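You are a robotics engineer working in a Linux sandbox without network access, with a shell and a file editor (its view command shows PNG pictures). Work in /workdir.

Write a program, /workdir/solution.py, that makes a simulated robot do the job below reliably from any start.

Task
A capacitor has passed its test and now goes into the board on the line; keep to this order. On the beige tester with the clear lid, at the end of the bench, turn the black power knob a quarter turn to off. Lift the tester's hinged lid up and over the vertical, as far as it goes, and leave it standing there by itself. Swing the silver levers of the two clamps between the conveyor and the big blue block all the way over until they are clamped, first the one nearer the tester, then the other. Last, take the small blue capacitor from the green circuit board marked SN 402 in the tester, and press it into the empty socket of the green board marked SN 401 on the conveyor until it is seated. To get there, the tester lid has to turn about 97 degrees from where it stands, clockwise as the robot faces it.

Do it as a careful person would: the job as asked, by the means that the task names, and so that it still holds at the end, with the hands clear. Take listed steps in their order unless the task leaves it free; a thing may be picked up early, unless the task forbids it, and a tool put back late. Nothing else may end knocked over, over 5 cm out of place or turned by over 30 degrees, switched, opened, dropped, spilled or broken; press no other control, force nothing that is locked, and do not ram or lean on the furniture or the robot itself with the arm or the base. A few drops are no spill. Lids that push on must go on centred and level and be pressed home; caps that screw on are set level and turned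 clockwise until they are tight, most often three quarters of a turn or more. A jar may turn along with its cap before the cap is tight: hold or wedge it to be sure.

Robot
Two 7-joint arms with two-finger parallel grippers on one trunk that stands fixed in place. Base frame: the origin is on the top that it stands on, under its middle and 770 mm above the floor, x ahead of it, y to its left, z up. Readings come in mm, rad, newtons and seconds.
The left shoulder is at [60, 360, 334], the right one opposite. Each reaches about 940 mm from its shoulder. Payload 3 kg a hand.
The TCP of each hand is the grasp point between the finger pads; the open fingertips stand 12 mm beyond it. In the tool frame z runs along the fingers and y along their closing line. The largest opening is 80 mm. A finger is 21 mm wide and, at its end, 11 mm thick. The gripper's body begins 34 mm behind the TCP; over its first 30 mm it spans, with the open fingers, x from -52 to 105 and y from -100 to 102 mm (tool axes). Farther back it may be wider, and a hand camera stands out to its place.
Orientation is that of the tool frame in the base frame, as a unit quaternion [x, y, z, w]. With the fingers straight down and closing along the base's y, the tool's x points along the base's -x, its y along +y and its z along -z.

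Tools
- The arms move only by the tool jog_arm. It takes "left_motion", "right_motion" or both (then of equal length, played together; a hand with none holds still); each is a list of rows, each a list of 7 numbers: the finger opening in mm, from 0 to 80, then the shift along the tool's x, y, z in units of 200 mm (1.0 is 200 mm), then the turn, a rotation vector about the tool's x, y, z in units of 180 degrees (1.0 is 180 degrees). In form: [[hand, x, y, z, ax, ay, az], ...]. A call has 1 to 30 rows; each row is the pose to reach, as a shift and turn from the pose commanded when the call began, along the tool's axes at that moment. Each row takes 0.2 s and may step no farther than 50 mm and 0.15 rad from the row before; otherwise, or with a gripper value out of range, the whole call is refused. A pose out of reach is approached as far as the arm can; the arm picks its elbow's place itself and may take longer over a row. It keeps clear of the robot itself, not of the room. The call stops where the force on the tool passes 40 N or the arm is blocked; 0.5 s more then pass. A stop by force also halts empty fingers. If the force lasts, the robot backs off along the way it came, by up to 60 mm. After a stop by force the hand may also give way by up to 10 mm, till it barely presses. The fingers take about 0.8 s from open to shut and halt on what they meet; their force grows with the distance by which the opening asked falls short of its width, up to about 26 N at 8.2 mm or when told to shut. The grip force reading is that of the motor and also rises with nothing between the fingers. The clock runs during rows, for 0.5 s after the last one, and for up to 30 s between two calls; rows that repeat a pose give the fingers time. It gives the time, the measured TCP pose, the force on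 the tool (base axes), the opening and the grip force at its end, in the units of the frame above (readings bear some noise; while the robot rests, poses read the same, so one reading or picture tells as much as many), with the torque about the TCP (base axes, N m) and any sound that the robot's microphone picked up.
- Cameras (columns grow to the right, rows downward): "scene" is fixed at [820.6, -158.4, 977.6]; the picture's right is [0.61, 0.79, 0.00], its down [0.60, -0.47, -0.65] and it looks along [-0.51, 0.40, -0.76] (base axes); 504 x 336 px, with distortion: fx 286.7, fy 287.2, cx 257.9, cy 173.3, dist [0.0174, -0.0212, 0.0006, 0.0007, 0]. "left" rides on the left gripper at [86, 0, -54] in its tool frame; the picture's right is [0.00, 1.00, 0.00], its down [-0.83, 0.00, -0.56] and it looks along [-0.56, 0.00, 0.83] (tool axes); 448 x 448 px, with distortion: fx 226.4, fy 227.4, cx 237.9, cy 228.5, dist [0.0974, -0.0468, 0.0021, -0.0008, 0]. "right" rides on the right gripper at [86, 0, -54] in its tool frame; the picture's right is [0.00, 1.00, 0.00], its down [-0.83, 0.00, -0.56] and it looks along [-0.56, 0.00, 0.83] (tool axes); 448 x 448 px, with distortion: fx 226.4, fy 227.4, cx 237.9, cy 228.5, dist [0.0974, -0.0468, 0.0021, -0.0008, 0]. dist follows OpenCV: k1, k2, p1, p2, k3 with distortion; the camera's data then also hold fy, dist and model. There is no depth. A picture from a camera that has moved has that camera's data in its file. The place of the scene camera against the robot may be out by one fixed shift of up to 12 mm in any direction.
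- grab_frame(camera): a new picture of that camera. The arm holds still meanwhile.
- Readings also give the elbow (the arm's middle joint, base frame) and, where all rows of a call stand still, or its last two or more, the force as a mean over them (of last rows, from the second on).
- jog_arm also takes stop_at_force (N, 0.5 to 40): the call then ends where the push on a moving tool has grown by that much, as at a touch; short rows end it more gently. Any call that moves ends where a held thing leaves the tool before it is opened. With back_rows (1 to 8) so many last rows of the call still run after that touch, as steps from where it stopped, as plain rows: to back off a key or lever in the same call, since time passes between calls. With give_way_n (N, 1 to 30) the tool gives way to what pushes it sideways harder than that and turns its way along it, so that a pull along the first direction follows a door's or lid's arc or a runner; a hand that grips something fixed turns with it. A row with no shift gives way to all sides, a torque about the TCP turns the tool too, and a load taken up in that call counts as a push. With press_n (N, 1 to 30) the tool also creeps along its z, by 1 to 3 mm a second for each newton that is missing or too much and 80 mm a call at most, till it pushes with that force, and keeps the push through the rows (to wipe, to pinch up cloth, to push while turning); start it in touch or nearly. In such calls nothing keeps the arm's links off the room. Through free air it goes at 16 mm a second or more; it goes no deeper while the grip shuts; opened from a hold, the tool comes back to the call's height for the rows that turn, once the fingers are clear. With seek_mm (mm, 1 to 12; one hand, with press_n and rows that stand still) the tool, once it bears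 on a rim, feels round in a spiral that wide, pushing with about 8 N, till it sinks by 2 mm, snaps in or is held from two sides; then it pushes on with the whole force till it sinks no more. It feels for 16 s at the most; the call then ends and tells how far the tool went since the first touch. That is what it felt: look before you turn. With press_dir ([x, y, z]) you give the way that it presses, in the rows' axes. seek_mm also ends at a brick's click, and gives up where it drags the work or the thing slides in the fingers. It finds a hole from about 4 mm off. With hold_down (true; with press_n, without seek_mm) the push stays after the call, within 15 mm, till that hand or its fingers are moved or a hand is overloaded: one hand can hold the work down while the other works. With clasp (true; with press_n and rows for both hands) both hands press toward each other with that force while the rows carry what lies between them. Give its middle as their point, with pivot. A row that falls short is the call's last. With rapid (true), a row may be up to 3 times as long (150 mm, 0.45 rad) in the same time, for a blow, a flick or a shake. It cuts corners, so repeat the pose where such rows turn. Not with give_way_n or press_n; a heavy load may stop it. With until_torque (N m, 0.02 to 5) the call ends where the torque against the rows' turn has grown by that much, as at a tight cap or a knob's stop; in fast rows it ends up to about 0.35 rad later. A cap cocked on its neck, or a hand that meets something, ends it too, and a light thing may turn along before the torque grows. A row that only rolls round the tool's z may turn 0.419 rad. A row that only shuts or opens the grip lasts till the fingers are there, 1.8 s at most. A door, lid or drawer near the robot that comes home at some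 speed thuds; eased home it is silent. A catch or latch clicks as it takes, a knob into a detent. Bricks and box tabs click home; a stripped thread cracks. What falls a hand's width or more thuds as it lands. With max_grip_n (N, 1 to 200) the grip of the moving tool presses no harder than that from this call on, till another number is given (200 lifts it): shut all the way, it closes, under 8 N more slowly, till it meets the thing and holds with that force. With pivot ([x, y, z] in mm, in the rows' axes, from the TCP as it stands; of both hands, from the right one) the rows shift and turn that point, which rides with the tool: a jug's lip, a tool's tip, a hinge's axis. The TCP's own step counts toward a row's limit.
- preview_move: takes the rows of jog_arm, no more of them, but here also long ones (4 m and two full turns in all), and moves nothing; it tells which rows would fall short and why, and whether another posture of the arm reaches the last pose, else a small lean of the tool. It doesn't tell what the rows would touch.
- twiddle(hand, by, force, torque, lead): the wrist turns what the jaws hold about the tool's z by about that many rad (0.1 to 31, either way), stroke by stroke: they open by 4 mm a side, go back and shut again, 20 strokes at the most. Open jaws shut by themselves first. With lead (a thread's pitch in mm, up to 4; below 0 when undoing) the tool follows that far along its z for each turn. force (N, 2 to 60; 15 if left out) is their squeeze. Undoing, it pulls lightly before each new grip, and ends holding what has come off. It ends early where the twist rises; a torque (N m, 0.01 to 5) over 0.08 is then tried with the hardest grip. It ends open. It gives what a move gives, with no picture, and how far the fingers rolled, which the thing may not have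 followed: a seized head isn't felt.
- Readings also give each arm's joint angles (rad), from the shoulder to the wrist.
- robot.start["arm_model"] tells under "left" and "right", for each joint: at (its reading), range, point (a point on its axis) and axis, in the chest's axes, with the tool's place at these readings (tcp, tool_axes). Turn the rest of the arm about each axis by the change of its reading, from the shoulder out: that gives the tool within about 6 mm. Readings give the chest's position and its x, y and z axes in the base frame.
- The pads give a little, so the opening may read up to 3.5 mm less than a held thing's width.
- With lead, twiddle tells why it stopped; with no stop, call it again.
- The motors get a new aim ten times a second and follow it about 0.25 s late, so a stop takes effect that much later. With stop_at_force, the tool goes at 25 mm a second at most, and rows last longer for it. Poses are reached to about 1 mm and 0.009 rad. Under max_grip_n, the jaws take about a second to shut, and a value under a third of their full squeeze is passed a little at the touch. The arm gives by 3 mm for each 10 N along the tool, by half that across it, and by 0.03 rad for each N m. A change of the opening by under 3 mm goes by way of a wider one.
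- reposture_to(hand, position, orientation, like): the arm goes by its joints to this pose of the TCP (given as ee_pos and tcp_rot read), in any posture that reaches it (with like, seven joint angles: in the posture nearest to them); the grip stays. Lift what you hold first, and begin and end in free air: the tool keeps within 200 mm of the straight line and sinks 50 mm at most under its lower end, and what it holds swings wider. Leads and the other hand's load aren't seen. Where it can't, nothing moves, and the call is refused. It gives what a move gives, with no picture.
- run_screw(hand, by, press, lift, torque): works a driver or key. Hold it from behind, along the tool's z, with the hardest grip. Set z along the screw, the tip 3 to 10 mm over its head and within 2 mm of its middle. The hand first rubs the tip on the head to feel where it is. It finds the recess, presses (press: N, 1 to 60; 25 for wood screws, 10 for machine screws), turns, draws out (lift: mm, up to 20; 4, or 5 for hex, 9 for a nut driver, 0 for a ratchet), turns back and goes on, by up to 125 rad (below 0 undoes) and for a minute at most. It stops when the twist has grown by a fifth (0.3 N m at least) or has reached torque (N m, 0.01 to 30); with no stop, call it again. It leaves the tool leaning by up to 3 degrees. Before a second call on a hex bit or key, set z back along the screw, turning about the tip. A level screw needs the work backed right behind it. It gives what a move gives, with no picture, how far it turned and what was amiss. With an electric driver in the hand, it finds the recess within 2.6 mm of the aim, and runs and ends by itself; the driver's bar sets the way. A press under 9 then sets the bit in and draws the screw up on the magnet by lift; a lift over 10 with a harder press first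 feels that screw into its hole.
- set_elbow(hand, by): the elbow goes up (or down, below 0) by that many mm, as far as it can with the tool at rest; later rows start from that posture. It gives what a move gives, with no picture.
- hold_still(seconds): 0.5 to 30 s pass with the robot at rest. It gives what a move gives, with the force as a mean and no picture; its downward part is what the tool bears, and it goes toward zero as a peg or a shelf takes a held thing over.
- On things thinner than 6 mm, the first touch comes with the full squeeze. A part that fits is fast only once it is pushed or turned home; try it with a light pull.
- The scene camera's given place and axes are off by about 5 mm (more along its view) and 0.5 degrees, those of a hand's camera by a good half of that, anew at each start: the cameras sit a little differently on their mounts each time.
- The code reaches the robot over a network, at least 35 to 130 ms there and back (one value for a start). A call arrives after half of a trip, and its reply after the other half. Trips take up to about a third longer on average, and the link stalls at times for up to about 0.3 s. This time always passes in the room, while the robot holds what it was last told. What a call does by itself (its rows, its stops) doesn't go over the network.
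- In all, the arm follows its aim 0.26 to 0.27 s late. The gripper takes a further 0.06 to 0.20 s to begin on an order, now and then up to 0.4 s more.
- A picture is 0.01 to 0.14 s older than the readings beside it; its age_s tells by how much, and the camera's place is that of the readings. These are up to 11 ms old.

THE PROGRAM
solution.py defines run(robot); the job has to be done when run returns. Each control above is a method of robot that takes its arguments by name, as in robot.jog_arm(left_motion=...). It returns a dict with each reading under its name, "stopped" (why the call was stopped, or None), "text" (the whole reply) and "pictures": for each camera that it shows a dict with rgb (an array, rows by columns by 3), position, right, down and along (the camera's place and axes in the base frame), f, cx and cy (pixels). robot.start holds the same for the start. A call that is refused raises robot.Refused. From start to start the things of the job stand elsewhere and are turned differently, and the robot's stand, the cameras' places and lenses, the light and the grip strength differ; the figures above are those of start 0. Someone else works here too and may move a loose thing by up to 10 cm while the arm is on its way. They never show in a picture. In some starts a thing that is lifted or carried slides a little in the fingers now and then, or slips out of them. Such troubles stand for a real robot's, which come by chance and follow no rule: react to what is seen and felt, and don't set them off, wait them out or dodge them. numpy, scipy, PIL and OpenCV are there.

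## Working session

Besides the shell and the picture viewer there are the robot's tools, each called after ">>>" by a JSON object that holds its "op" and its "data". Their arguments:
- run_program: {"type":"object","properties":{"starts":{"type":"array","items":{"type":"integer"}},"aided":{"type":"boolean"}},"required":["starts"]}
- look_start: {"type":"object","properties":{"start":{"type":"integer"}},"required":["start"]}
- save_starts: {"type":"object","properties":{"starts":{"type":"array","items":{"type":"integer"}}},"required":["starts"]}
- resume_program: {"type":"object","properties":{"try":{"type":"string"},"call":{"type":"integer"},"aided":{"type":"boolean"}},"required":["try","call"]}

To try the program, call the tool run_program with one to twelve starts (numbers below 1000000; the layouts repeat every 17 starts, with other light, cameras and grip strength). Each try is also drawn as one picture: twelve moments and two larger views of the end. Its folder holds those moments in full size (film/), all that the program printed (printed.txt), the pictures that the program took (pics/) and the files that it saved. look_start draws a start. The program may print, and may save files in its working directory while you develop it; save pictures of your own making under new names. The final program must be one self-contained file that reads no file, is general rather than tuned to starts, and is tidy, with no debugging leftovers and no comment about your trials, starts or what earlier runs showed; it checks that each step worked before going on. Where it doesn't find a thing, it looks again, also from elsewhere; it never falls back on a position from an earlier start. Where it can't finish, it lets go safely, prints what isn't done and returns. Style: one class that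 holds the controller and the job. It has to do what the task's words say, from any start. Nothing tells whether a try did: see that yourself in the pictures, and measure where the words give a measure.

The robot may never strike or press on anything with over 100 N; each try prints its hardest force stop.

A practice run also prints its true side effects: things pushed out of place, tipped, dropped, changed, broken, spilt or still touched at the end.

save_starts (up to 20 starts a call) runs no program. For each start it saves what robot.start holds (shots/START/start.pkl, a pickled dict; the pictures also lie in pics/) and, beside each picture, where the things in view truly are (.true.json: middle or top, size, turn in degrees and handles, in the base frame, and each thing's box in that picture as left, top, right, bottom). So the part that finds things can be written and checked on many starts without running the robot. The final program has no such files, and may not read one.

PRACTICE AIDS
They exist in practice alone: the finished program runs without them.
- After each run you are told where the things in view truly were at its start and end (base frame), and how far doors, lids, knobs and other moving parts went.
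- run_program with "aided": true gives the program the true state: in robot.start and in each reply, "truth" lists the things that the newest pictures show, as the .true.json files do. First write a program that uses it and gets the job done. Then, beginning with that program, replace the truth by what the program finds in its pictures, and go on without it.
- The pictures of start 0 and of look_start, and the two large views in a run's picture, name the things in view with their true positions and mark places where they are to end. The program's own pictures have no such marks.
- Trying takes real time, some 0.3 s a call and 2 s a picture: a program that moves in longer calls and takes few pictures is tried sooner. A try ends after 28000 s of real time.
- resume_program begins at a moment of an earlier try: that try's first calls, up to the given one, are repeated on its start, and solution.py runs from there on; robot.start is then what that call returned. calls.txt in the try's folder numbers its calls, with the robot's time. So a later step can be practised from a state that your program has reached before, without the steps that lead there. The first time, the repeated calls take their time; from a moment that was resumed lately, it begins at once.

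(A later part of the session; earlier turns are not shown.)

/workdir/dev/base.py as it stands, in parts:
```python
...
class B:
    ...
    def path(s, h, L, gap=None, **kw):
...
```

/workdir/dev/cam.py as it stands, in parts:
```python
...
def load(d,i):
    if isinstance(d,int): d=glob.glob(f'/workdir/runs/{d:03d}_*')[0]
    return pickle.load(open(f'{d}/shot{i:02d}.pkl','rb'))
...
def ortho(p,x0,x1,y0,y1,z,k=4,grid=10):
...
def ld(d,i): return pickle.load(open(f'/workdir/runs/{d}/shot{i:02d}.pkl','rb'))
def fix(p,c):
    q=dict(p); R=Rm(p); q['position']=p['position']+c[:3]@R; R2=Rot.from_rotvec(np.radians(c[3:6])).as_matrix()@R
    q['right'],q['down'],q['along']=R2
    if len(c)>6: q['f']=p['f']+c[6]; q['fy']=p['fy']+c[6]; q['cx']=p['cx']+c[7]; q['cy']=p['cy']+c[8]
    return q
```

View /workdir/v/a.png

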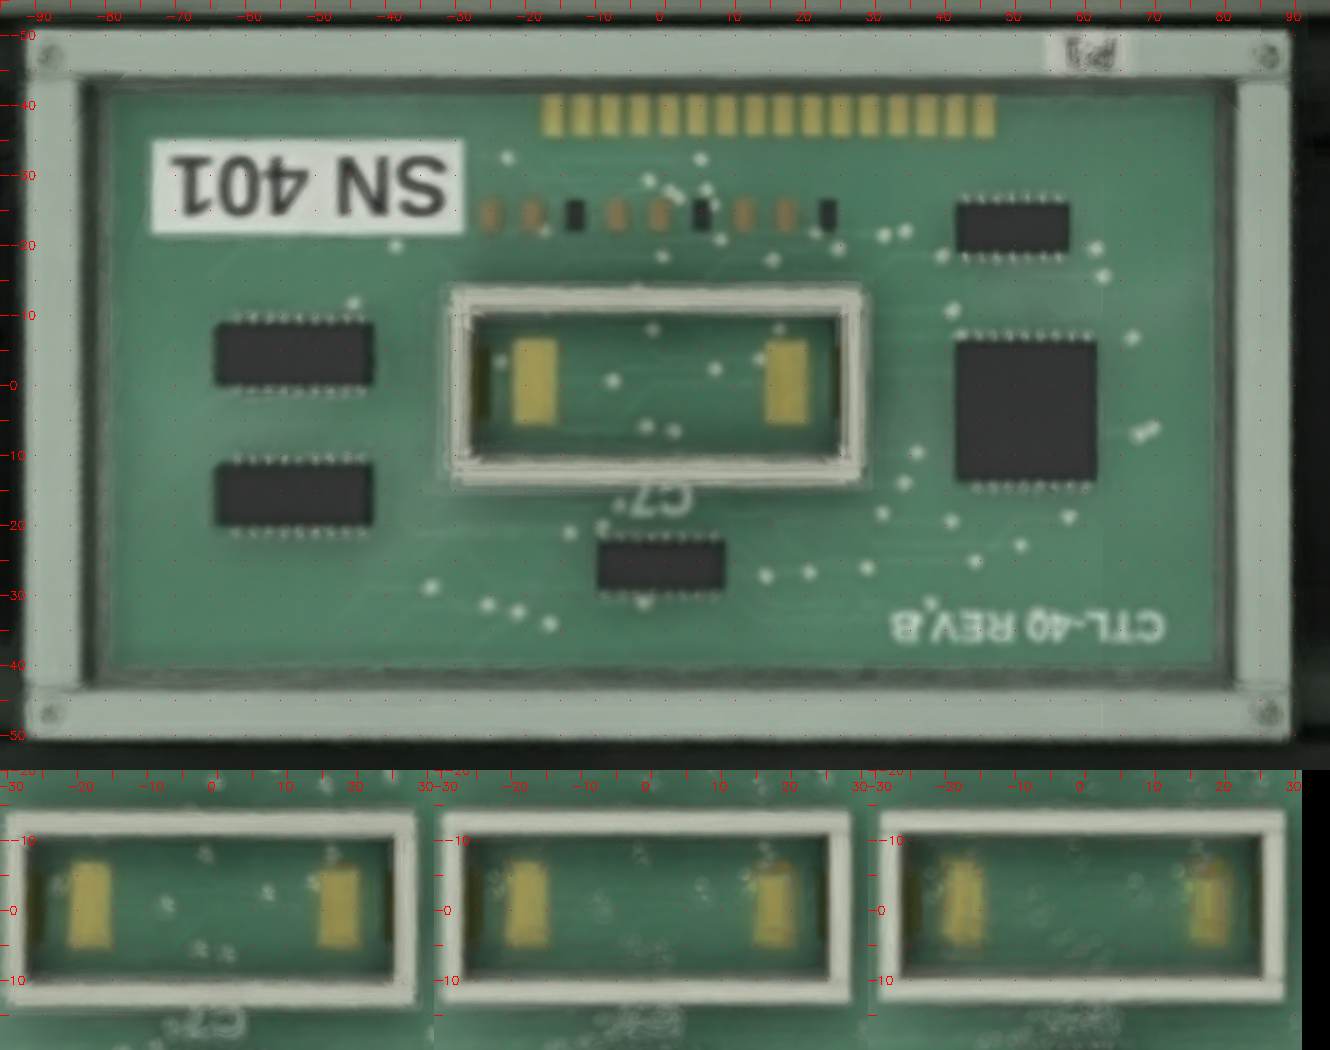

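View /workdir/v/s.png

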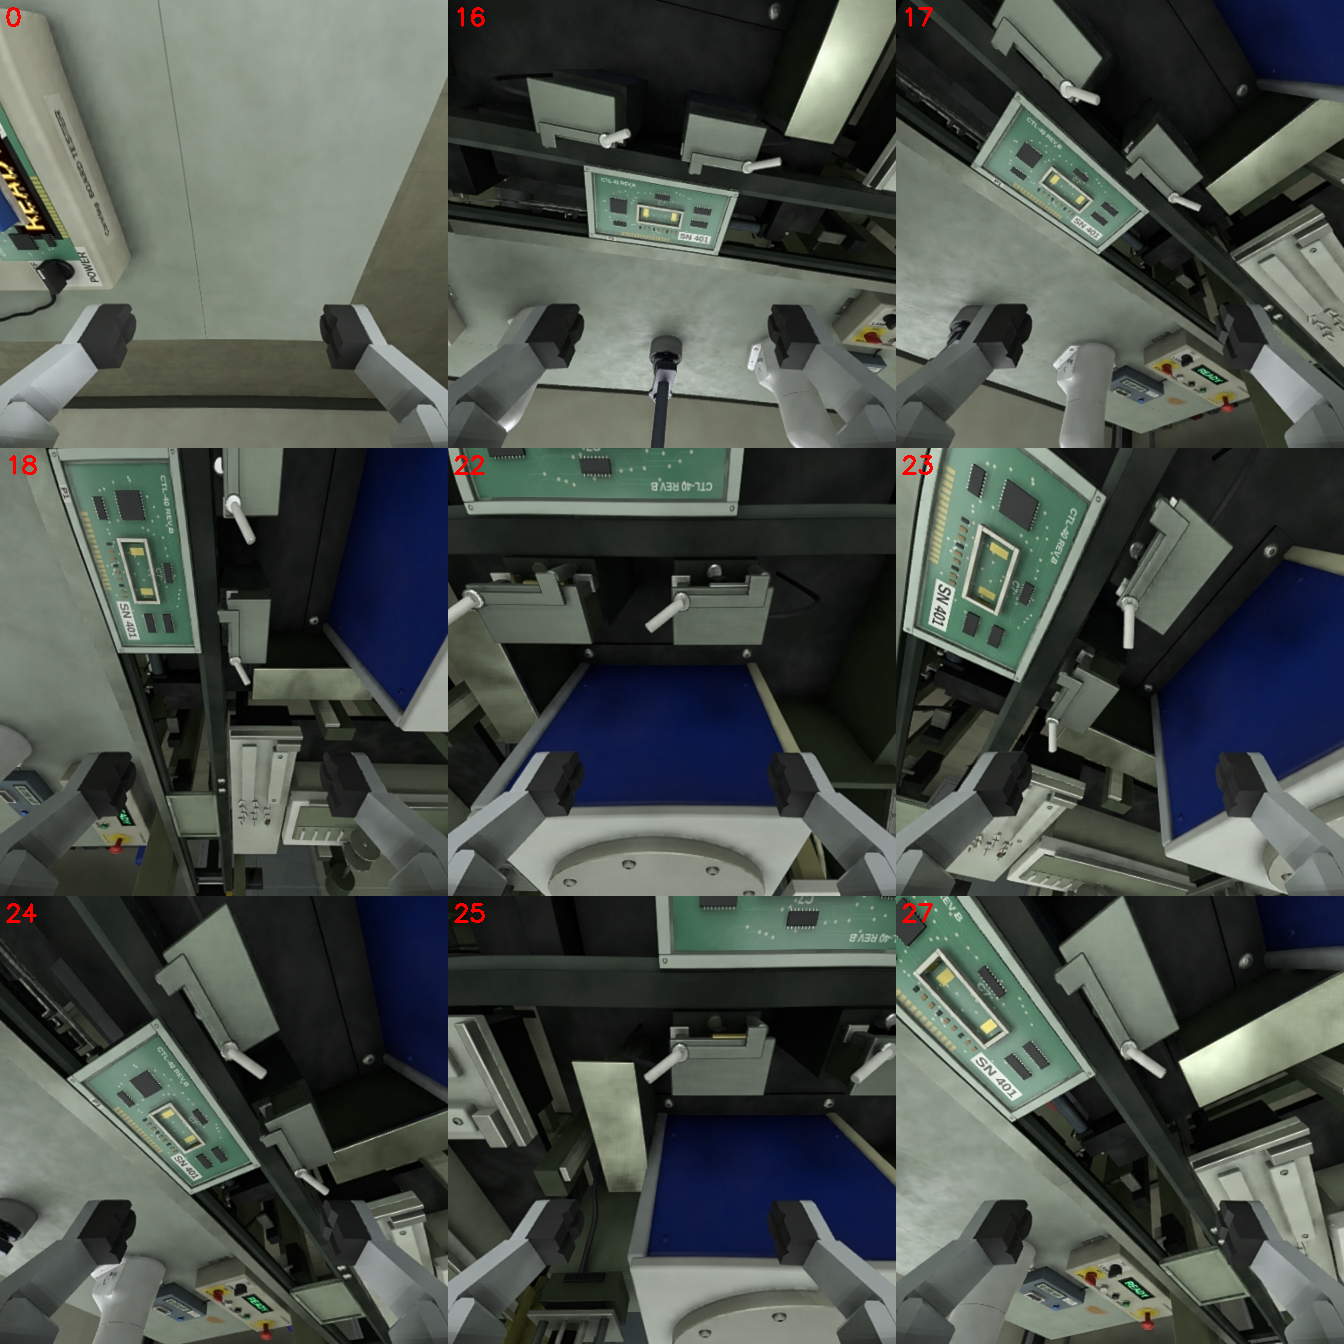

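```bash
cd /workdir; cat >> dev/cam.py <<'E'
def med(P,*a,**k): return np.median([ortho(p,*a,**k) for p in P],0).astype(np.uint8)
def oo(P,cx,cy,x0,x1,y0,y1,z,k,g=5):
    Q=[dict(p,position=p['position']-[cx,cy,0]) for p in P]
    return med(Q,x0,x1,y0,y1,z,k,g)
def pad(ims,axis):
    m=max(i.shape[1-axis] for i in ims)
    return np.concatenate([np.pad(i,((0,m-i.shape[0] if axis else 0),(0,0 if axis else m-i.shape[1]),(0,0))) for i in ims],axis)
E
cat > t.py <<'E'
import sys; sys.path.insert(0,'dev')
from cam import *
C=pickle.load(open('dev/calib.pkl','rb'))
P=[fix(ld('008_start0',i),C['008_start0']) for i in range(19)]
a=oo([P[i] for i in (0,4,5,6,7,10,13,14,15,16,17,18)],45,800,-60,260,-230,50,60,3.4,10)
b=pad([oo(P[1:13],45,800,-30,30,-30,30,z,5) for z in (66,76,80)],0)
cv2.imwrite('v/a.png',pad([a,b],1))
P=[fix(ld('009_start0',i),C['008_start0']) for i in range(28)]
b=pad([pad([oo(P[16:25],667,126,-25,35,-30,65,z,4.5) for z in (194,197,200)],1),pad([oo(P[16:22]+P[25:],667,-1,-25,35,-30,65,z,4.5) for z in (192,195,198)],1)],0)
cv2.imwrite('v/b.png',b)
E
python3 t.py
```

```text
(no output)
```

View /workdir/v/a.png

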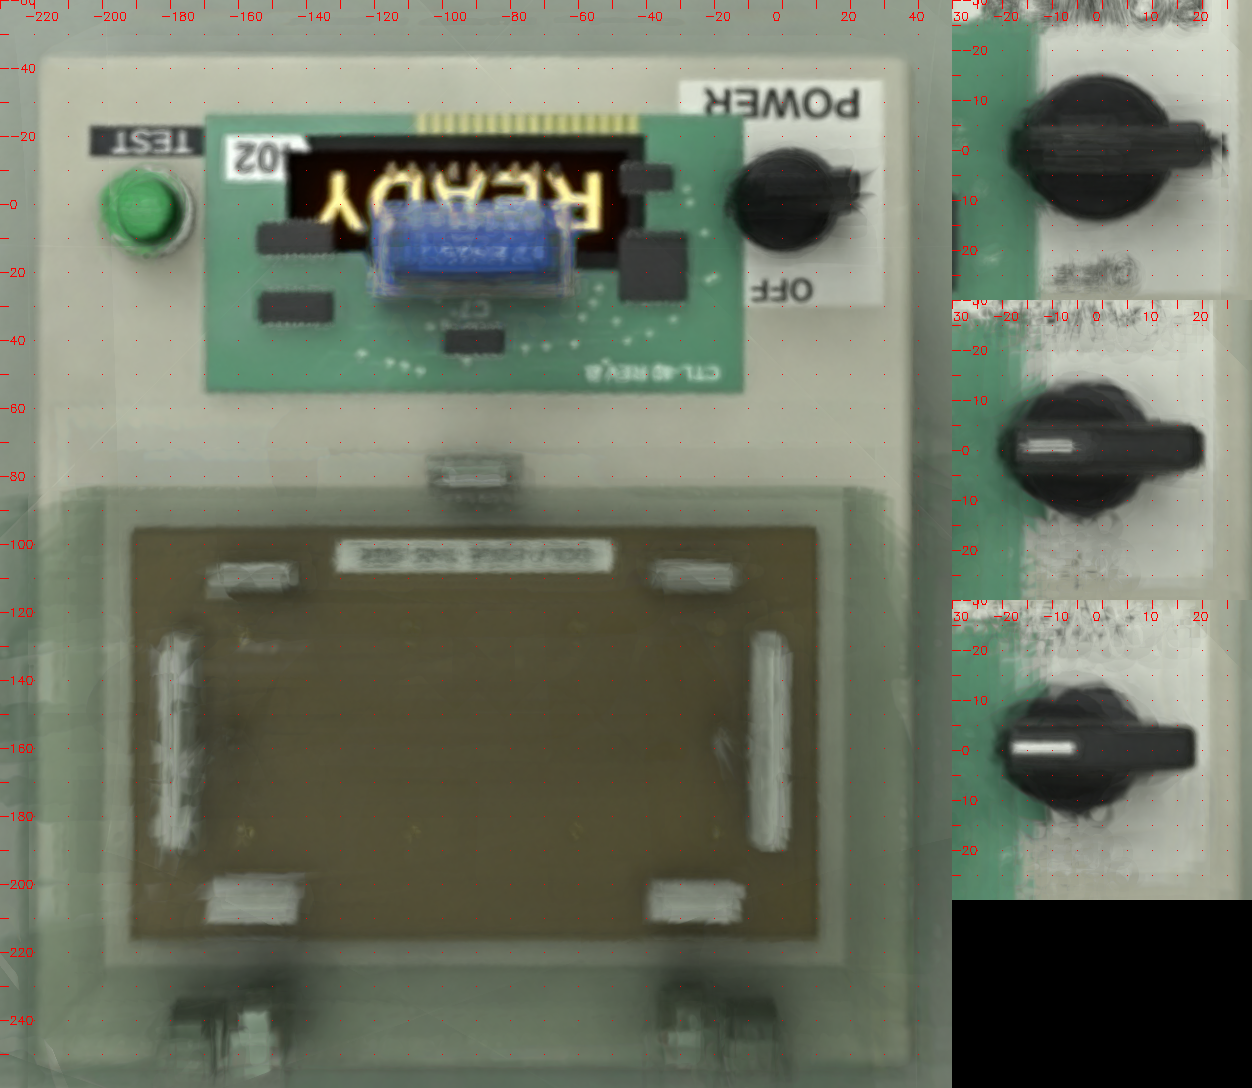

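View /workdir/v/b.png

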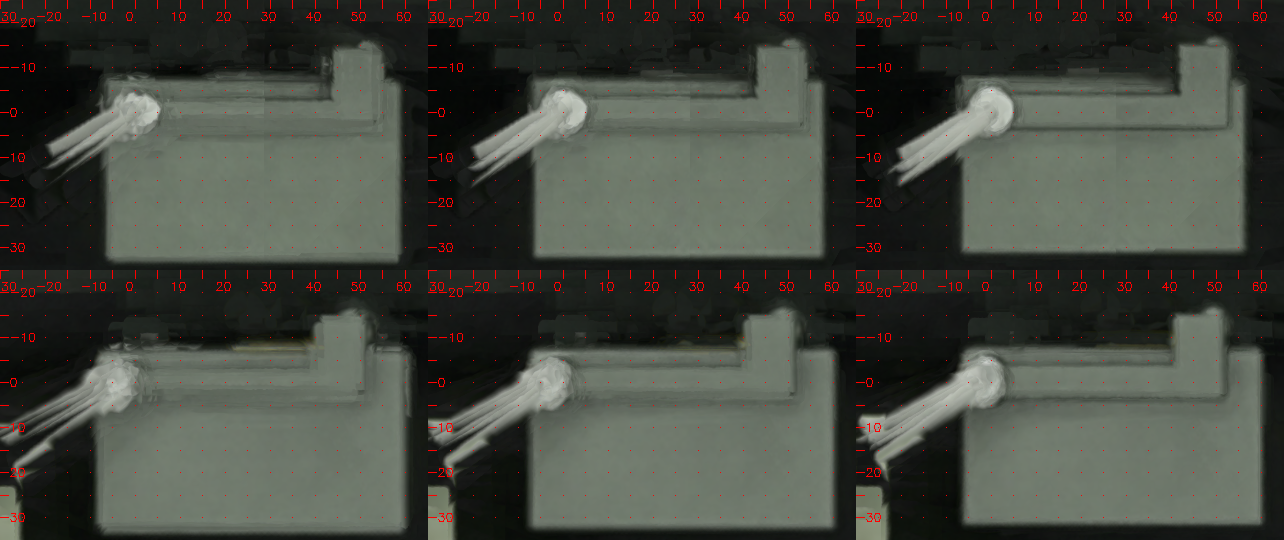

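```bash
cd /workdir; cat > dev/p_shapes.py <<'E'
"""Switch the tester off, open its lid, close both clamps and move the capacitor to the line's board.

The left arm does the job; the right one makes room. Things are found by laying edge models of them
over the hand camera's pictures. Lengths are in mm, angles in degrees, forces in N. A pose of a
thing is [x, y, z, yaw, pitch, roll] in the base frame.
"""
import cv2
import numpy as np
from scipy.optimize import least_squares
from scipy.spatial.transform import Rotation

X, Y, Z = np.eye(3)
NONE = np.zeros(3)
GREY, GREEN, BLUE = 0, 1, 2


def turn(axis, degrees):
    return Rotation.from_rotvec(np.radians(degrees) * np.asarray(axis, float)).as_matrix()


def axes(pose):
    return turn(Z, pose[3]) @ turn(Y, pose[4]) @ turn(X, pose[5])


def place(pose, points):
    return np.asarray(points, float) @ axes(pose).T + pose[:3]


def tool_axes(yaw, pitch=0.0, roll=0.0):
    """Fingers down; at yaw 0 they close along y, and the camera looks ahead from the near side."""
    return turn(Z, yaw) @ turn(Y, 180 + pitch) @ turn(X, roll)


def wrap(degrees, period=360.0):
    return (degrees + period / 2) % period - period / 2


# A shape has one row for each sample on an edge: its point, the edge's direction, the side on which
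# the channel is higher, a face that must be turned to the camera, one that must be turned away,
# the channel, and the signed radius where the edge is the outline of a rod.

def edge(a, b, bright, channel=GREY, seen=NONE, hidden=NONE, radius=0.0, step=3.0):
    a, b = np.array(a, float), np.array(b, float)
    length = np.linalg.norm(b - a)
    count = max(2, int(length / step))
    return np.array([[*(a + (b - a) * t), *((b - a) / length), *bright, *seen, *hidden, channel, radius]
                     for t in (np.arange(count) + 0.5) / count])


def patch(x0, x1, y0, y1, z, sign, channel=GREY, foot=None, step=3.0):
    """A rectangle that is brighter (sign 1) or darker (-1) than its ground; with foot, a low block."""
    rows = []
    for a, b, out in (((x0, y0 + 1), (x0, y1 - 1), -X), ((x1, y0 + 1), (x1, y1 - 1), X),
                      ((x0 + 1, y0), (x1 - 1, y0), -Y), ((x0 + 1, y1), (x1 - 1, y1), Y)):
        rows.append(edge((*a, z), (*b, z), -sign * out, channel, hidden=NONE if foot is None else out, step=step))
        if foot is not None:
            rows.append(edge((*a, foot), (*b, foot), -sign * out, channel, seen=out, step=step))
    return np.vstack(rows)


def rod(a, b, radius, sign, step=3.0):
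    return np.vstack([edge(a, b, (sign, 0, 0), radius=r, step=step) for r in (radius, -radius)])


def turned(shape, rotation, about=NONE):
    shape = shape.copy()
    shape[:, :3] -= about
    shape[:, :15] = (shape[:, :15].reshape(-1, 3) @ rotation.T).reshape(-1, 15)
    shape[:, :3] += about
    return shape

E
cat > dev/p_vision.py <<'E'
    # ------------------------------------------------------------------ pictures

    def develop(self, picture, tool, gap):
        """A picture with its colour channels and the pose of the hand that took it."""
        rgb = picture["rgb"].astype(np.float32)
        pale = (rgb.min(2) > 0.7 * rgb.max(2)) & (rgb.max(2) > 70) & (rgb.max(2) < 245)
        if pale.any():
            rgb *= rgb[pale].mean() / rgb[pale].mean(0)
        r, g, b = cv2.split(rgb)
        grey = (r + g + b) / 3
        return dict(picture, tool=tool, gap=gap, colour=rgb,
                    channels=np.dstack([grey, 2 * (g - r), b - (r + g) / 2]),
                    frame=np.array([picture["right"], picture["down"], picture["along"]], float))

    def camera(self, view, mount=None):
        """The camera's place and axes, corrected for how it sits on its mount."""
        if mount is None:
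            mount = self.mount if view["tool"] is not None else np.zeros(6)
        tilt = Rotation.from_rotvec(np.radians(mount[3:])).as_matrix()
        return view["position"] + mount[:3] @ view["frame"], tilt @ view["frame"]

    def project(self, view, points, mount=None):
        position, frame = self.camera(view, mount)
        local = (points - position) @ frame.T
        depth = np.maximum(local[..., 2], 1e-3)
        x, y = np.clip(local[..., 0] / depth, -1.5, 1.5), np.clip(local[..., 1] / depth, -1.5, 1.5)
        k1, k2, p1, p2, k3 = view["dist"]
        r = x * x + y * y
        radial = 1 + np.minimum(r, 2.2) * np.polyval([k3, k2, k1], np.minimum(r, 2.2))
        return np.stack([view["f"] * (x * radial + 2 * p1 * x * y + p2 * (r + 2 * x * x)) + view["cx"],
                         view["fy"] * (y * radial + p1 * (r + 2 * y * y) + 2 * p2 * x * y) + view["cy"]], -1)

    def on_level(self, view, pixels, z):
        """Where the rays through these pixels meet the level z."""
        position, frame = self.camera(view)
        lens = np.array([[view["f"], 0, view["cx"]], [0, view["fy"], view["cy"]], [0, 0, 1]])
        flat = cv2.undistortPoints(np.asarray(pixels, float).reshape(-1, 1, 2), lens, np.array(view["dist"], float))
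        rays = np.c_[flat.reshape(-1, 2), np.ones(len(flat))] @ frame
        return position + rays * (z - position[2]) / np.minimum(rays[:, 2:], -0.05)

    def in_sight(self, view, points, pixels, margin):
        """Which points lie in the picture and not behind the hand's own fingers."""
        height, width = view["channels"].shape[:2]
        sight = ((pixels > margin) & (pixels < np.array([width, height]) - 1 - margin)).all(-1)
        if view["tool"] is not None:
            origin, rotation = view["tool"]
            eye = (self.camera(view)[0] - origin) @ rotation
            ray = (points - origin) @ rotation - eye
            for side in (FINGER_WIDTH / 2, -FINGER_WIDTH / 2):
                share = (side - eye[0]) / np.minimum(ray[..., 0], -1e-6)
                y, z = eye[1] + share * ray[..., 1], eye[2] + share * ray[..., 2]
                sight &= (share > 1) | (z > FINGERTIP + 1.5) | ((abs(y) < view["gap"] / 2 - 2) & (z > -25))
        return sight

    def match(self, view, shape, pose, reach, contrast=0.035):
        """Looks across each visible edge sample for its edge, up to reach pixels either way.

        Gives the samples' points in the thing's frame, their normals and the places found in the
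        picture, and whether an edge was found there.
        """
        rotation = axes(pose)
        sight = (self.camera(view)[0] - pose[:3]) @ rotation - shape[:, :3]
        sight /= np.linalg.norm(sight, axis=1, keepdims=True)
        points, along, bright = shape[:, :3].copy(), shape[:, 3:6], shape[:, 6:9].copy()
        rods = shape[:, 16] != 0
        across = np.cross(along[rods], sight[rods]) * shape[rods, 16:]
        across /= np.linalg.norm(across, axis=1, keepdims=True)
        points[rods] += across * abs(shape[rods, 16:])
        bright[rods] = -across * bright[rods, :1]
        world = place(pose, points)
        pixels = self.project(view, world)
        tangent = self.project(view, world + along @ rotation.T * 0.5) - pixels
        tangent /= np.linalg.norm(tangent, axis=1, keepdims=True) + 1e-9
        normal = tangent[:, ::-1] * [1, -1]
        normal *= np.sign((normal * (self.project(view, world + bright @ rotation.T * 0.5) - pixels)).sum(1))[:, None]
        use = (((shape[:, 9:12] * sight).sum(1) >= 0) & ((shape[:, 12:15] * sight).sum(1) <= 0)
               & self.in_sight(view, world, pixels, 4))
        points, pixels, normal, tangent = points[use], pixels[use], normal[use], tangent[use]
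        if not use.any():
            return points, normal, pixels, np.zeros(0, bool)
        offsets = np.arange(-reach - 1.5, reach + 1.6, 0.5)
        samples = 0
        for shift in (-1, 0, 1):
            grid = (pixels + shift * tangent)[:, None] + offsets[:, None] * normal[:, None]
            samples += cv2.remap(view["channels"], grid.astype(np.float32), None, cv2.INTER_CUBIC,
                                 borderMode=cv2.BORDER_REPLICATE) / 3
        index = np.arange(len(points))
        profile = samples[index, :, shape[use, 15].astype(int)]
        slope = (profile[:, 4:] + profile[:, 3:-1] - profile[:, 1:-3] - profile[:, :-4]) / 3
        offsets = offsets[2:-2]
        peaks = (slope[:, 1:-1] >= slope[:, :-2]) & (slope[:, 1:-1] > slope[:, 2:])
        rating = np.where(peaks, slope[:, 1:-1], 0) * np.exp(-0.7 * (offsets[1:-1] / reach) ** 2)
        best = rating.argmax(1) + 1
        before, top, after = (slope[index, best + k] for k in (-1, 0, 1))
        found = (rating.max(1) > 0) & (top > contrast * (samples[index, best + 2, GREY] + 30))
        fine = np.clip((before - after) / np.minimum(2 * (before + after - 2 * top), -1e-6), -0.5, 0.5)
        return points, normal, pixels + (offsets[best] + 0.5 * fine)[:, None] * normal, found

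    def agreement(self, views, shape, pose, within=1.0):
        """The share of the shape's visible edge samples that the pictures bear out."""
        hits = total = 0
        for view in views:
            points, normal, pixels, found = self.match(view, shape, pose, within + 1)
            miss = ((self.project(view, place(pose, points)) - pixels) * normal).sum(1)
            hits, total = hits + (found & (abs(miss) < within)).sum(), total + len(found)
        return hits / max(total, 0.25 * len(shape) * len(views))

    def fit(self, things, reaches=(8, 5, 3, 2, 2), calibrate=False):
        """Refines the poses of things, each (views, shape, pose, leeway of the pose's six numbers).

        With calibrate, the camera's seat on its mount is refined along with them.
        """
        guesses = [np.array(pose, float) for _, _, pose, _ in things]
        leeway = np.concatenate([thing[3] for thing in things] + [MOUNT_LEEWAY * calibrate])
        prior = np.concatenate(guesses + [np.zeros(6)])
        state = np.concatenate(guesses + [self.mount])
        free = leeway > 0

        def residuals(values):
            state[free] = values
            misses = [((self.project(view, place(state[6 * k:6 * k + 6], points), state[-6:]) - pixels)
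                       * normal).sum(1) for k, view, points, normal, pixels in matches]
            return np.concatenate(misses + [0.5 * (state - prior)[free] / leeway[free]])

        for reach in reaches:
            matches = []
            for k, (views, shape, _, _) in enumerate(things):
                for view in views:
                    points, normal, pixels, found = self.match(view, shape, state[6 * k:6 * k + 6], reach)
                    matches.append((k, view, points[found], normal[found], pixels[found]))
            state[free] = least_squares(residuals, state[free], loss="cauchy", f_scale=0.2 * reach, max_nfev=8).x
            self.mount = state[-6:].copy()
        return [state[6 * k:6 * k + 6].copy() for k in range(len(things))]

    def sweep(self, view, shape, z, centre, span, yaws, scale, count=1):
        """Tries a flat shape at all places within span of centre on the level z, at these yaws.

        Gives the best (rating, pose) pairs, no two of them at the same place.
        """
        extent = int(np.linalg.norm(shape[:, :2], axis=1).max() / scale) + 2
        cells = (np.arange(2 * (int(span / scale) + extent) + 1) - int(span / scale) - extent) * scale
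        grid = np.stack(np.meshgrid(centre[0] + cells, centre[1] + cells, [z], indexing="ij"), -1)[:, :, 0]
        pixels = self.project(view, grid)
        level = cv2.remap(cv2.GaussianBlur(view["channels"][..., GREY], (0, 0), 0.8), pixels.astype(np.float32),
                          None, cv2.INTER_LINEAR, borderMode=cv2.BORDER_REPLICATE)
        field = np.dstack(np.gradient(cv2.GaussianBlur(np.log(np.maximum(level, 0) + 30), (0, 0), 1.0)))
        field *= self.in_sight(view, grid, pixels, 2)[..., None] / (np.linalg.norm(field, axis=2, keepdims=True) + 0.03)
        shape = shape[(shape[:, 15] == GREY) & (shape[:, 16] == 0) & ~shape[:, 9:12].any(1)]
        ratings = []
        for yaw in yaws:
            rows = turned(shape, turn(Z, yaw))
            stencil = np.zeros((2 * extent + 1, 2 * extent + 1, 2), np.float32)
            np.add.at(stencil, tuple(np.rint(rows[:, :2] / scale).astype(int).T + extent), rows[:, 6:8] / len(rows))
            ratings.append(cv2.matchTemplate(field.astype(np.float32), stencil, cv2.TM_CCORR))
        rating, which, results = np.max(ratings, 0), np.argmax(ratings, 0), []
        for _ in range(count):
            i, j = np.unravel_index(rating.argmax(), rating.shape)
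            results.append((rating[i, j], np.array([*grid[i + extent, j + extent], yaws[which[i, j]], 0, 0])))
            rating[max(i - extent, 0):i + extent, max(j - extent, 0):j + extent] = -1
        return results

E
cat > dev/vtest.py <<'E'
import sys,pickle,glob; sys.path.insert(0,'/workdir/dev')
from cam import ld, pad
exec(open('/workdir/dev/p_shapes.py').read())
FINGER_WIDTH=21.;FINGERTIP=12.;MOUNT_LEEWAY=np.array([4,4,4,.3,.3,.3])
exec("class V:\n    mount=np.zeros(6)\n"+open('/workdir/dev/p_vision.py').read())
np.set_printoptions(precision=2, suppress=True, linewidth=160)
def lv(v,d,i):
    p=ld(d,i); h=p['cam']; return v.develop(p,(p[h+'_p'],Rotation.from_quat(p[h+'_q']).as_matrix()),p[h+'_gap'])
def draw(v,view,items,k=3,box=None,reach=2):
    im=cv2.resize(view['rgb'][:,:,::-1],None,fx=k,fy=k,interpolation=cv2.INTER_CUBIC); allp=[]
    for shape,pose in items:
        pts,n,px,f=v.match(view,shape,pose,reach); q=v.project(view,place(pose,pts)); allp.append(q)
        for a,b,ok,nn in zip(q,px,f,n):
            good=ok and abs((a-b)@nn)<1
            cv2.circle(im,tuple(np.rint((a+.5)*k-.5).astype(int)),1,(0,255,255) if good else (0,0,255),-1)
    if box is None: return im
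    c=np.vstack(allp).mean(0); x,y=np.clip(c-box/2,0,448-box).astype(int); return im[y*k:(y+box)*k,x*k:(x+box)*k]
def refine(v,sets,name,e,reach=2.5,zfree=True):
    "offset along the bright side and in z of one edge"
    d=np.zeros(2); rodlike=e[0,16]!=0
    b=e[0,6:9] if not rodlike else np.cross(e[0,3:6],Z)/np.linalg.norm(np.cross(e[0,3:6],Z))
    for it in range(4):
        s=e.copy(); s[:,:3]+=d[0]*b+d[1]*Z; M=[];tot=0
        for views,pose in sets:
            for w in views:
                pts,n,px,f=v.match(w,s,pose,reach); M.append((w,pose,pts[f],n[f],px[f])); tot+=len(f)
        if sum(len(m[2]) for m in M)<5: print(name,'none'); return
        r=least_squares(lambda x:np.concatenate([((v.project(w,place(pose,pts+x[0]*b+x[1]*Z))-px)*n).sum(1) for w,pose,pts,n,px in M]+[[(x[1]+d[1])*(0.05 if zfree else 100)]]),[0,0.],loss='cauchy',f_scale=.4); d+=r.x
    print(name,'mid',e[:,:3].mean(0),'->',e[:,:3].mean(0)+d[0]*b+d[1]*Z,'n %d/%d'%(len(r.fun),tot),'mad %.2f'%np.median(abs(r.fun)))
def split(shape):
    key=np.c_[shape[:,3:]]; cut=np.where(abs(np.diff(key,axis=0)).sum(1)>1e-6)[0]+1; return np.split(shape,cut)
E
cat > t.py <<'E'
exec(open('dev/vtest.py').read())
C=pickle.load(open('dev/calib.pkl','rb'))
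parts=dict(label=patch(-34.4,-21,-72.6,-28,0,1),A=patch(-8.5,.5,-63,-41,2,-1,foot=0),B=patch(11.5,20.5,-63,-41,2,-1,foot=0),C=patch(22.7,29.7,-9,9,2,-1,foot=0),D=patch(-25.5,-18.5,42.3,58.3,2,-1,foot=0),E=patch(-5.8,14.2,42.2,62.2,2,-1,foot=0),
 g1=patch(-6,6,-21,-15,0,1,step=2),g2=patch(-6,6,15,21,0,1,step=2),out=patch(-13.5,13.5,-29,29,6,1,foot=0),inn=patch(-10.5,10.5,-26,26,6,-1),brd=patch(-41,41,-79,79,0,1,GREEN))
S=np.vstack([p for k,p in parts.items() if k!='brd']); sets=[]
v=V(); v.mount=C['008_start0']; W=[lv(v,'009_start0',i) for i in range(3,16)]
import time; t=time.time()
pose,=v.fit([(W,S,[574,74,157,0,0,0],[20,20,20,5,0,0])],calibrate=True); print(pose,v.mount,C['008_start0'],v.agreement(W,S,pose),time.time()-t)
for k,p in parts.items():
    for e in split(p): refine(v,[(W,pose)],k+(' foot' if e[0,9:12].any() else ''),e,zfree=k in('out','inn','label','g1') and not e[0,9:12].any())
E
python3 t.py
```

```text
[573.4   73.28 156.62  -0.62   0.     0.  ] [ 4.86 -1.12  4.4   0.11  0.42 -0.43] [ 5.02 -1.51  4.32  0.21  0.24  0.17] 0.9546623794212219 0.8737835884094238
label mid [-34.4 -50.3   0. ] -> [-34.5  -50.3   -0.07] n 182/181 mad 0.07
label mid [-21.  -50.3   0. ] -> [-21.08 -50.3   -0.03] n 183/182 mad 0.09
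label mid [-27.7 -72.6   0. ] -> [-27.7  -73.01  -0.31] n 37/36 mad 0.06
label mid [-27.7 -28.    0. ] -> [-27.7  -28.31  -0.17] n 40/39 mad 0.08
A mid [ -8.5 -52.    2. ] -> [ -8.31 -52.     2.  ] n 31/30 mad 0.12
A foot mid [ -8.5 -52.    0. ] -> [ -8.22 -52.     0.  ] n 49/48 mad 0.15
A mid [  0.5 -52.    2. ] -> [  0.49 -52.     2.  ] n 55/54 mad 0.13
A foot mid [  0.5 -52.    0. ] -> [  0.35 -52.     0.  ] n 25/24 mad 0.05
A mid [ -4. -63.   2.] -> [ -4.   -62.99   2.  ] n 27/26 mad 0.11
A foot none
A none
A foot mid [ -4. -41.   0.] -> [ -4.   -40.99   0.  ] n 25/24 mad 0.11
B mid [ 11.5 -52.    2. ] -> [ 11.83 -52.     2.  ] n 13/12 mad 0.04
B foot mid [ 11.5 -52.    0. ] -> [ 11.86 -52.     0.  ] n 67/66 mad 0.14
B mid [ 20.5 -52.    2. ] -> [ 20.46 -52.     2.  ] n 67/66 mad 0.10
B foot mid [ 20.5 -52.    0. ] -> [ 20.49 -52.     0.  ] n 13/12 mad 0.04
B mid [ 16. -63.   2.] -> [ 16.   -63.02   2.  ] n 27/26 mad 0.08
B foot none
B none
B foot mid [ 16. -41.   0.] -> [ 16. -41.   0.] n 25/24 mad 0.12
C mid [22.7 -0.   2. ] -> [22.78 -0.    2.  ] n 11/10 mad 0.10
C foot mid [22.7 -0.   0. ] -> [22.9 -0.   0. ] n 56/55 mad 0.20
C mid [29.7 -0.   2. ] -> [29.53 -0.    2.  ] n 56/55 mad 0.09
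C foot mid [29.7 -0.   0. ] -> [29.54 -0.    0.  ] n 11/10 mad 0.17
C mid [26.2 -9.   2. ] -> [26.2  -8.99  2.  ] n 23/22 mad 0.14
C foot none
C mid [26.2  9.   2. ] -> [26.2   9.21  2.  ] n 15/14 mad 0.09
C foot mid [26.2  9.   0. ] -> [26.2   9.05 -0.  ] n 13/12 mad 0.07
D mid [-25.5  50.3   2. ] -> [-25.35  50.3    2.  ] n 25/24 mad 0.20
D foot mid [-25.5  50.3   0. ] -> [-25.32  50.3    0.  ] n 29/28 mad 0.12
D mid [-18.5  50.3   2. ] -> [-18.56  50.3    2.  ] n 33/32 mad 0.08
D foot mid [-18.5  50.3   0. ] -> [-18.57  50.3   -0.  ] n 21/20 mad 0.18
D mid [-22.   42.3   2. ] -> [-22.    42.19   2.  ] n 7/6 mad 0.06
D foot mid [-22.   42.3   0. ] -> [-22.    42.11   0.  ] n 21/20 mad 0.20
D mid [-22.   58.3   2. ] -> [-22.    58.18   2.  ] n 25/24 mad 0.23
D foot none
E mid [-5.8 52.2  2. ] -> [-5.85 52.2   2.  ] n 31/30 mad 0.17
E foot mid [-5.8 52.2  0. ] -> [-5.67 52.2   0.  ] n 49/48 mad 0.13
E mid [14.2 52.2  2. ] -> [13.98 52.2   2.  ] n 67/66 mad 0.10
E foot mid [14.2 52.2  0. ] -> [14.  52.2  0. ] n 13/12 mad 0.08
E mid [ 4.2 42.2  2. ] -> [ 4.2  42.23  2.  ] n 19/18 mad 0.08
E foot mid [ 4.2 42.2  0. ] -> [ 4.2  42.13  0.  ] n 61/60 mad 0.12
E mid [ 4.2 62.2  2. ] -> [ 4.2 62.2  2. ] n 67/66 mad 0.16
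E foot mid [ 4.2 62.2  0. ] -> [ 4.2 62.2 -0. ] n 7/6 mad 0.02
g1 mid [ -6. -18.   0.] -> [ -6.02 -18.     0.6 ] n 27/26 mad 0.08
g1 mid [  6. -18.   0.] -> [  6.18 -18.     0.16] n 27/26 mad 0.08
g1 mid [  0. -21.   0.] -> [  0.   -21.     0.11] n 66/65 mad 0.14
g1 mid [  0. -15.   0.] -> [  0.   -14.97   0.19] n 65/65 mad 0.09
g2 mid [-6. 18.  0.] -> [-5.74 18.    0.  ] n 26/26 mad 0.20
g2 mid [ 6. 18.  0.] -> [ 6.15 18.    0.  ] n 27/26 mad 0.13
g2 mid [ 0. 15.  0.] -> [ 0.   14.96  0.  ] n 59/65 mad 0.32
g2 mid [ 0. 21.  0.] -> [ 0.  21.1  0. ] n 64/65 mad 0.16
out mid [-13.5   0.    6. ] -> [-13.6    0.     5.03] n 91/90 mad 0.07
out foot mid [-13.5   0.    0. ] -> [-12.79   0.    -0.  ] n 145/144 mad 0.41
out mid [13.5  0.   6. ] -> [13.47  0.    6.03] n 199/198 mad 0.07
out foot mid [13.5  0.   0. ] -> [12.48  0.    0.  ] n 37/36 mad 0.24
out mid [  0. -29.   6.] -> [  0.   -28.82   5.93] n 89/88 mad 0.10
out foot mid [  0. -29.   0.] -> [  0.   -28.34   0.  ] n 17/16 mad 0.26
out mid [ 0. 29.  6.] -> [ 0.   29.08  5.5 ] n 57/56 mad 0.10
out foot mid [ 0. 29.  0.] -> [ 0.   28.44  0.  ] n 49/48 mad 0.18
inn mid [-10.5   0.    6. ] -> [-10.49   0.     5.65] n 209/208 mad 0.08
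inn mid [10.5  0.   6. ] -> [10.52  0.    5.86] n 209/208 mad 0.13
inn mid [ -0. -26.   6.] -> [ -0.   -26.03   5.74] n 79/78 mad 0.07
inn mid [-0. 26.  6.] -> [-0.   26.13  5.66] n 79/78 mad 0.10
brd mid [-41.   0.   0.] -> [-40.95   0.    -0.  ] n 392/667 mad 0.35
brd mid [41.  0.  0.] -> [41.05  0.   -0.  ] n 672/671 mad 0.19
brd mid [  0. -79.   0.] -> [  0.   -78.95  -0.  ] n 328/327 mad 0.26
brd mid [ 0. 79.  0.] -> [ 0.  79.3 -0. ] n 313/312 mad 0.40
```

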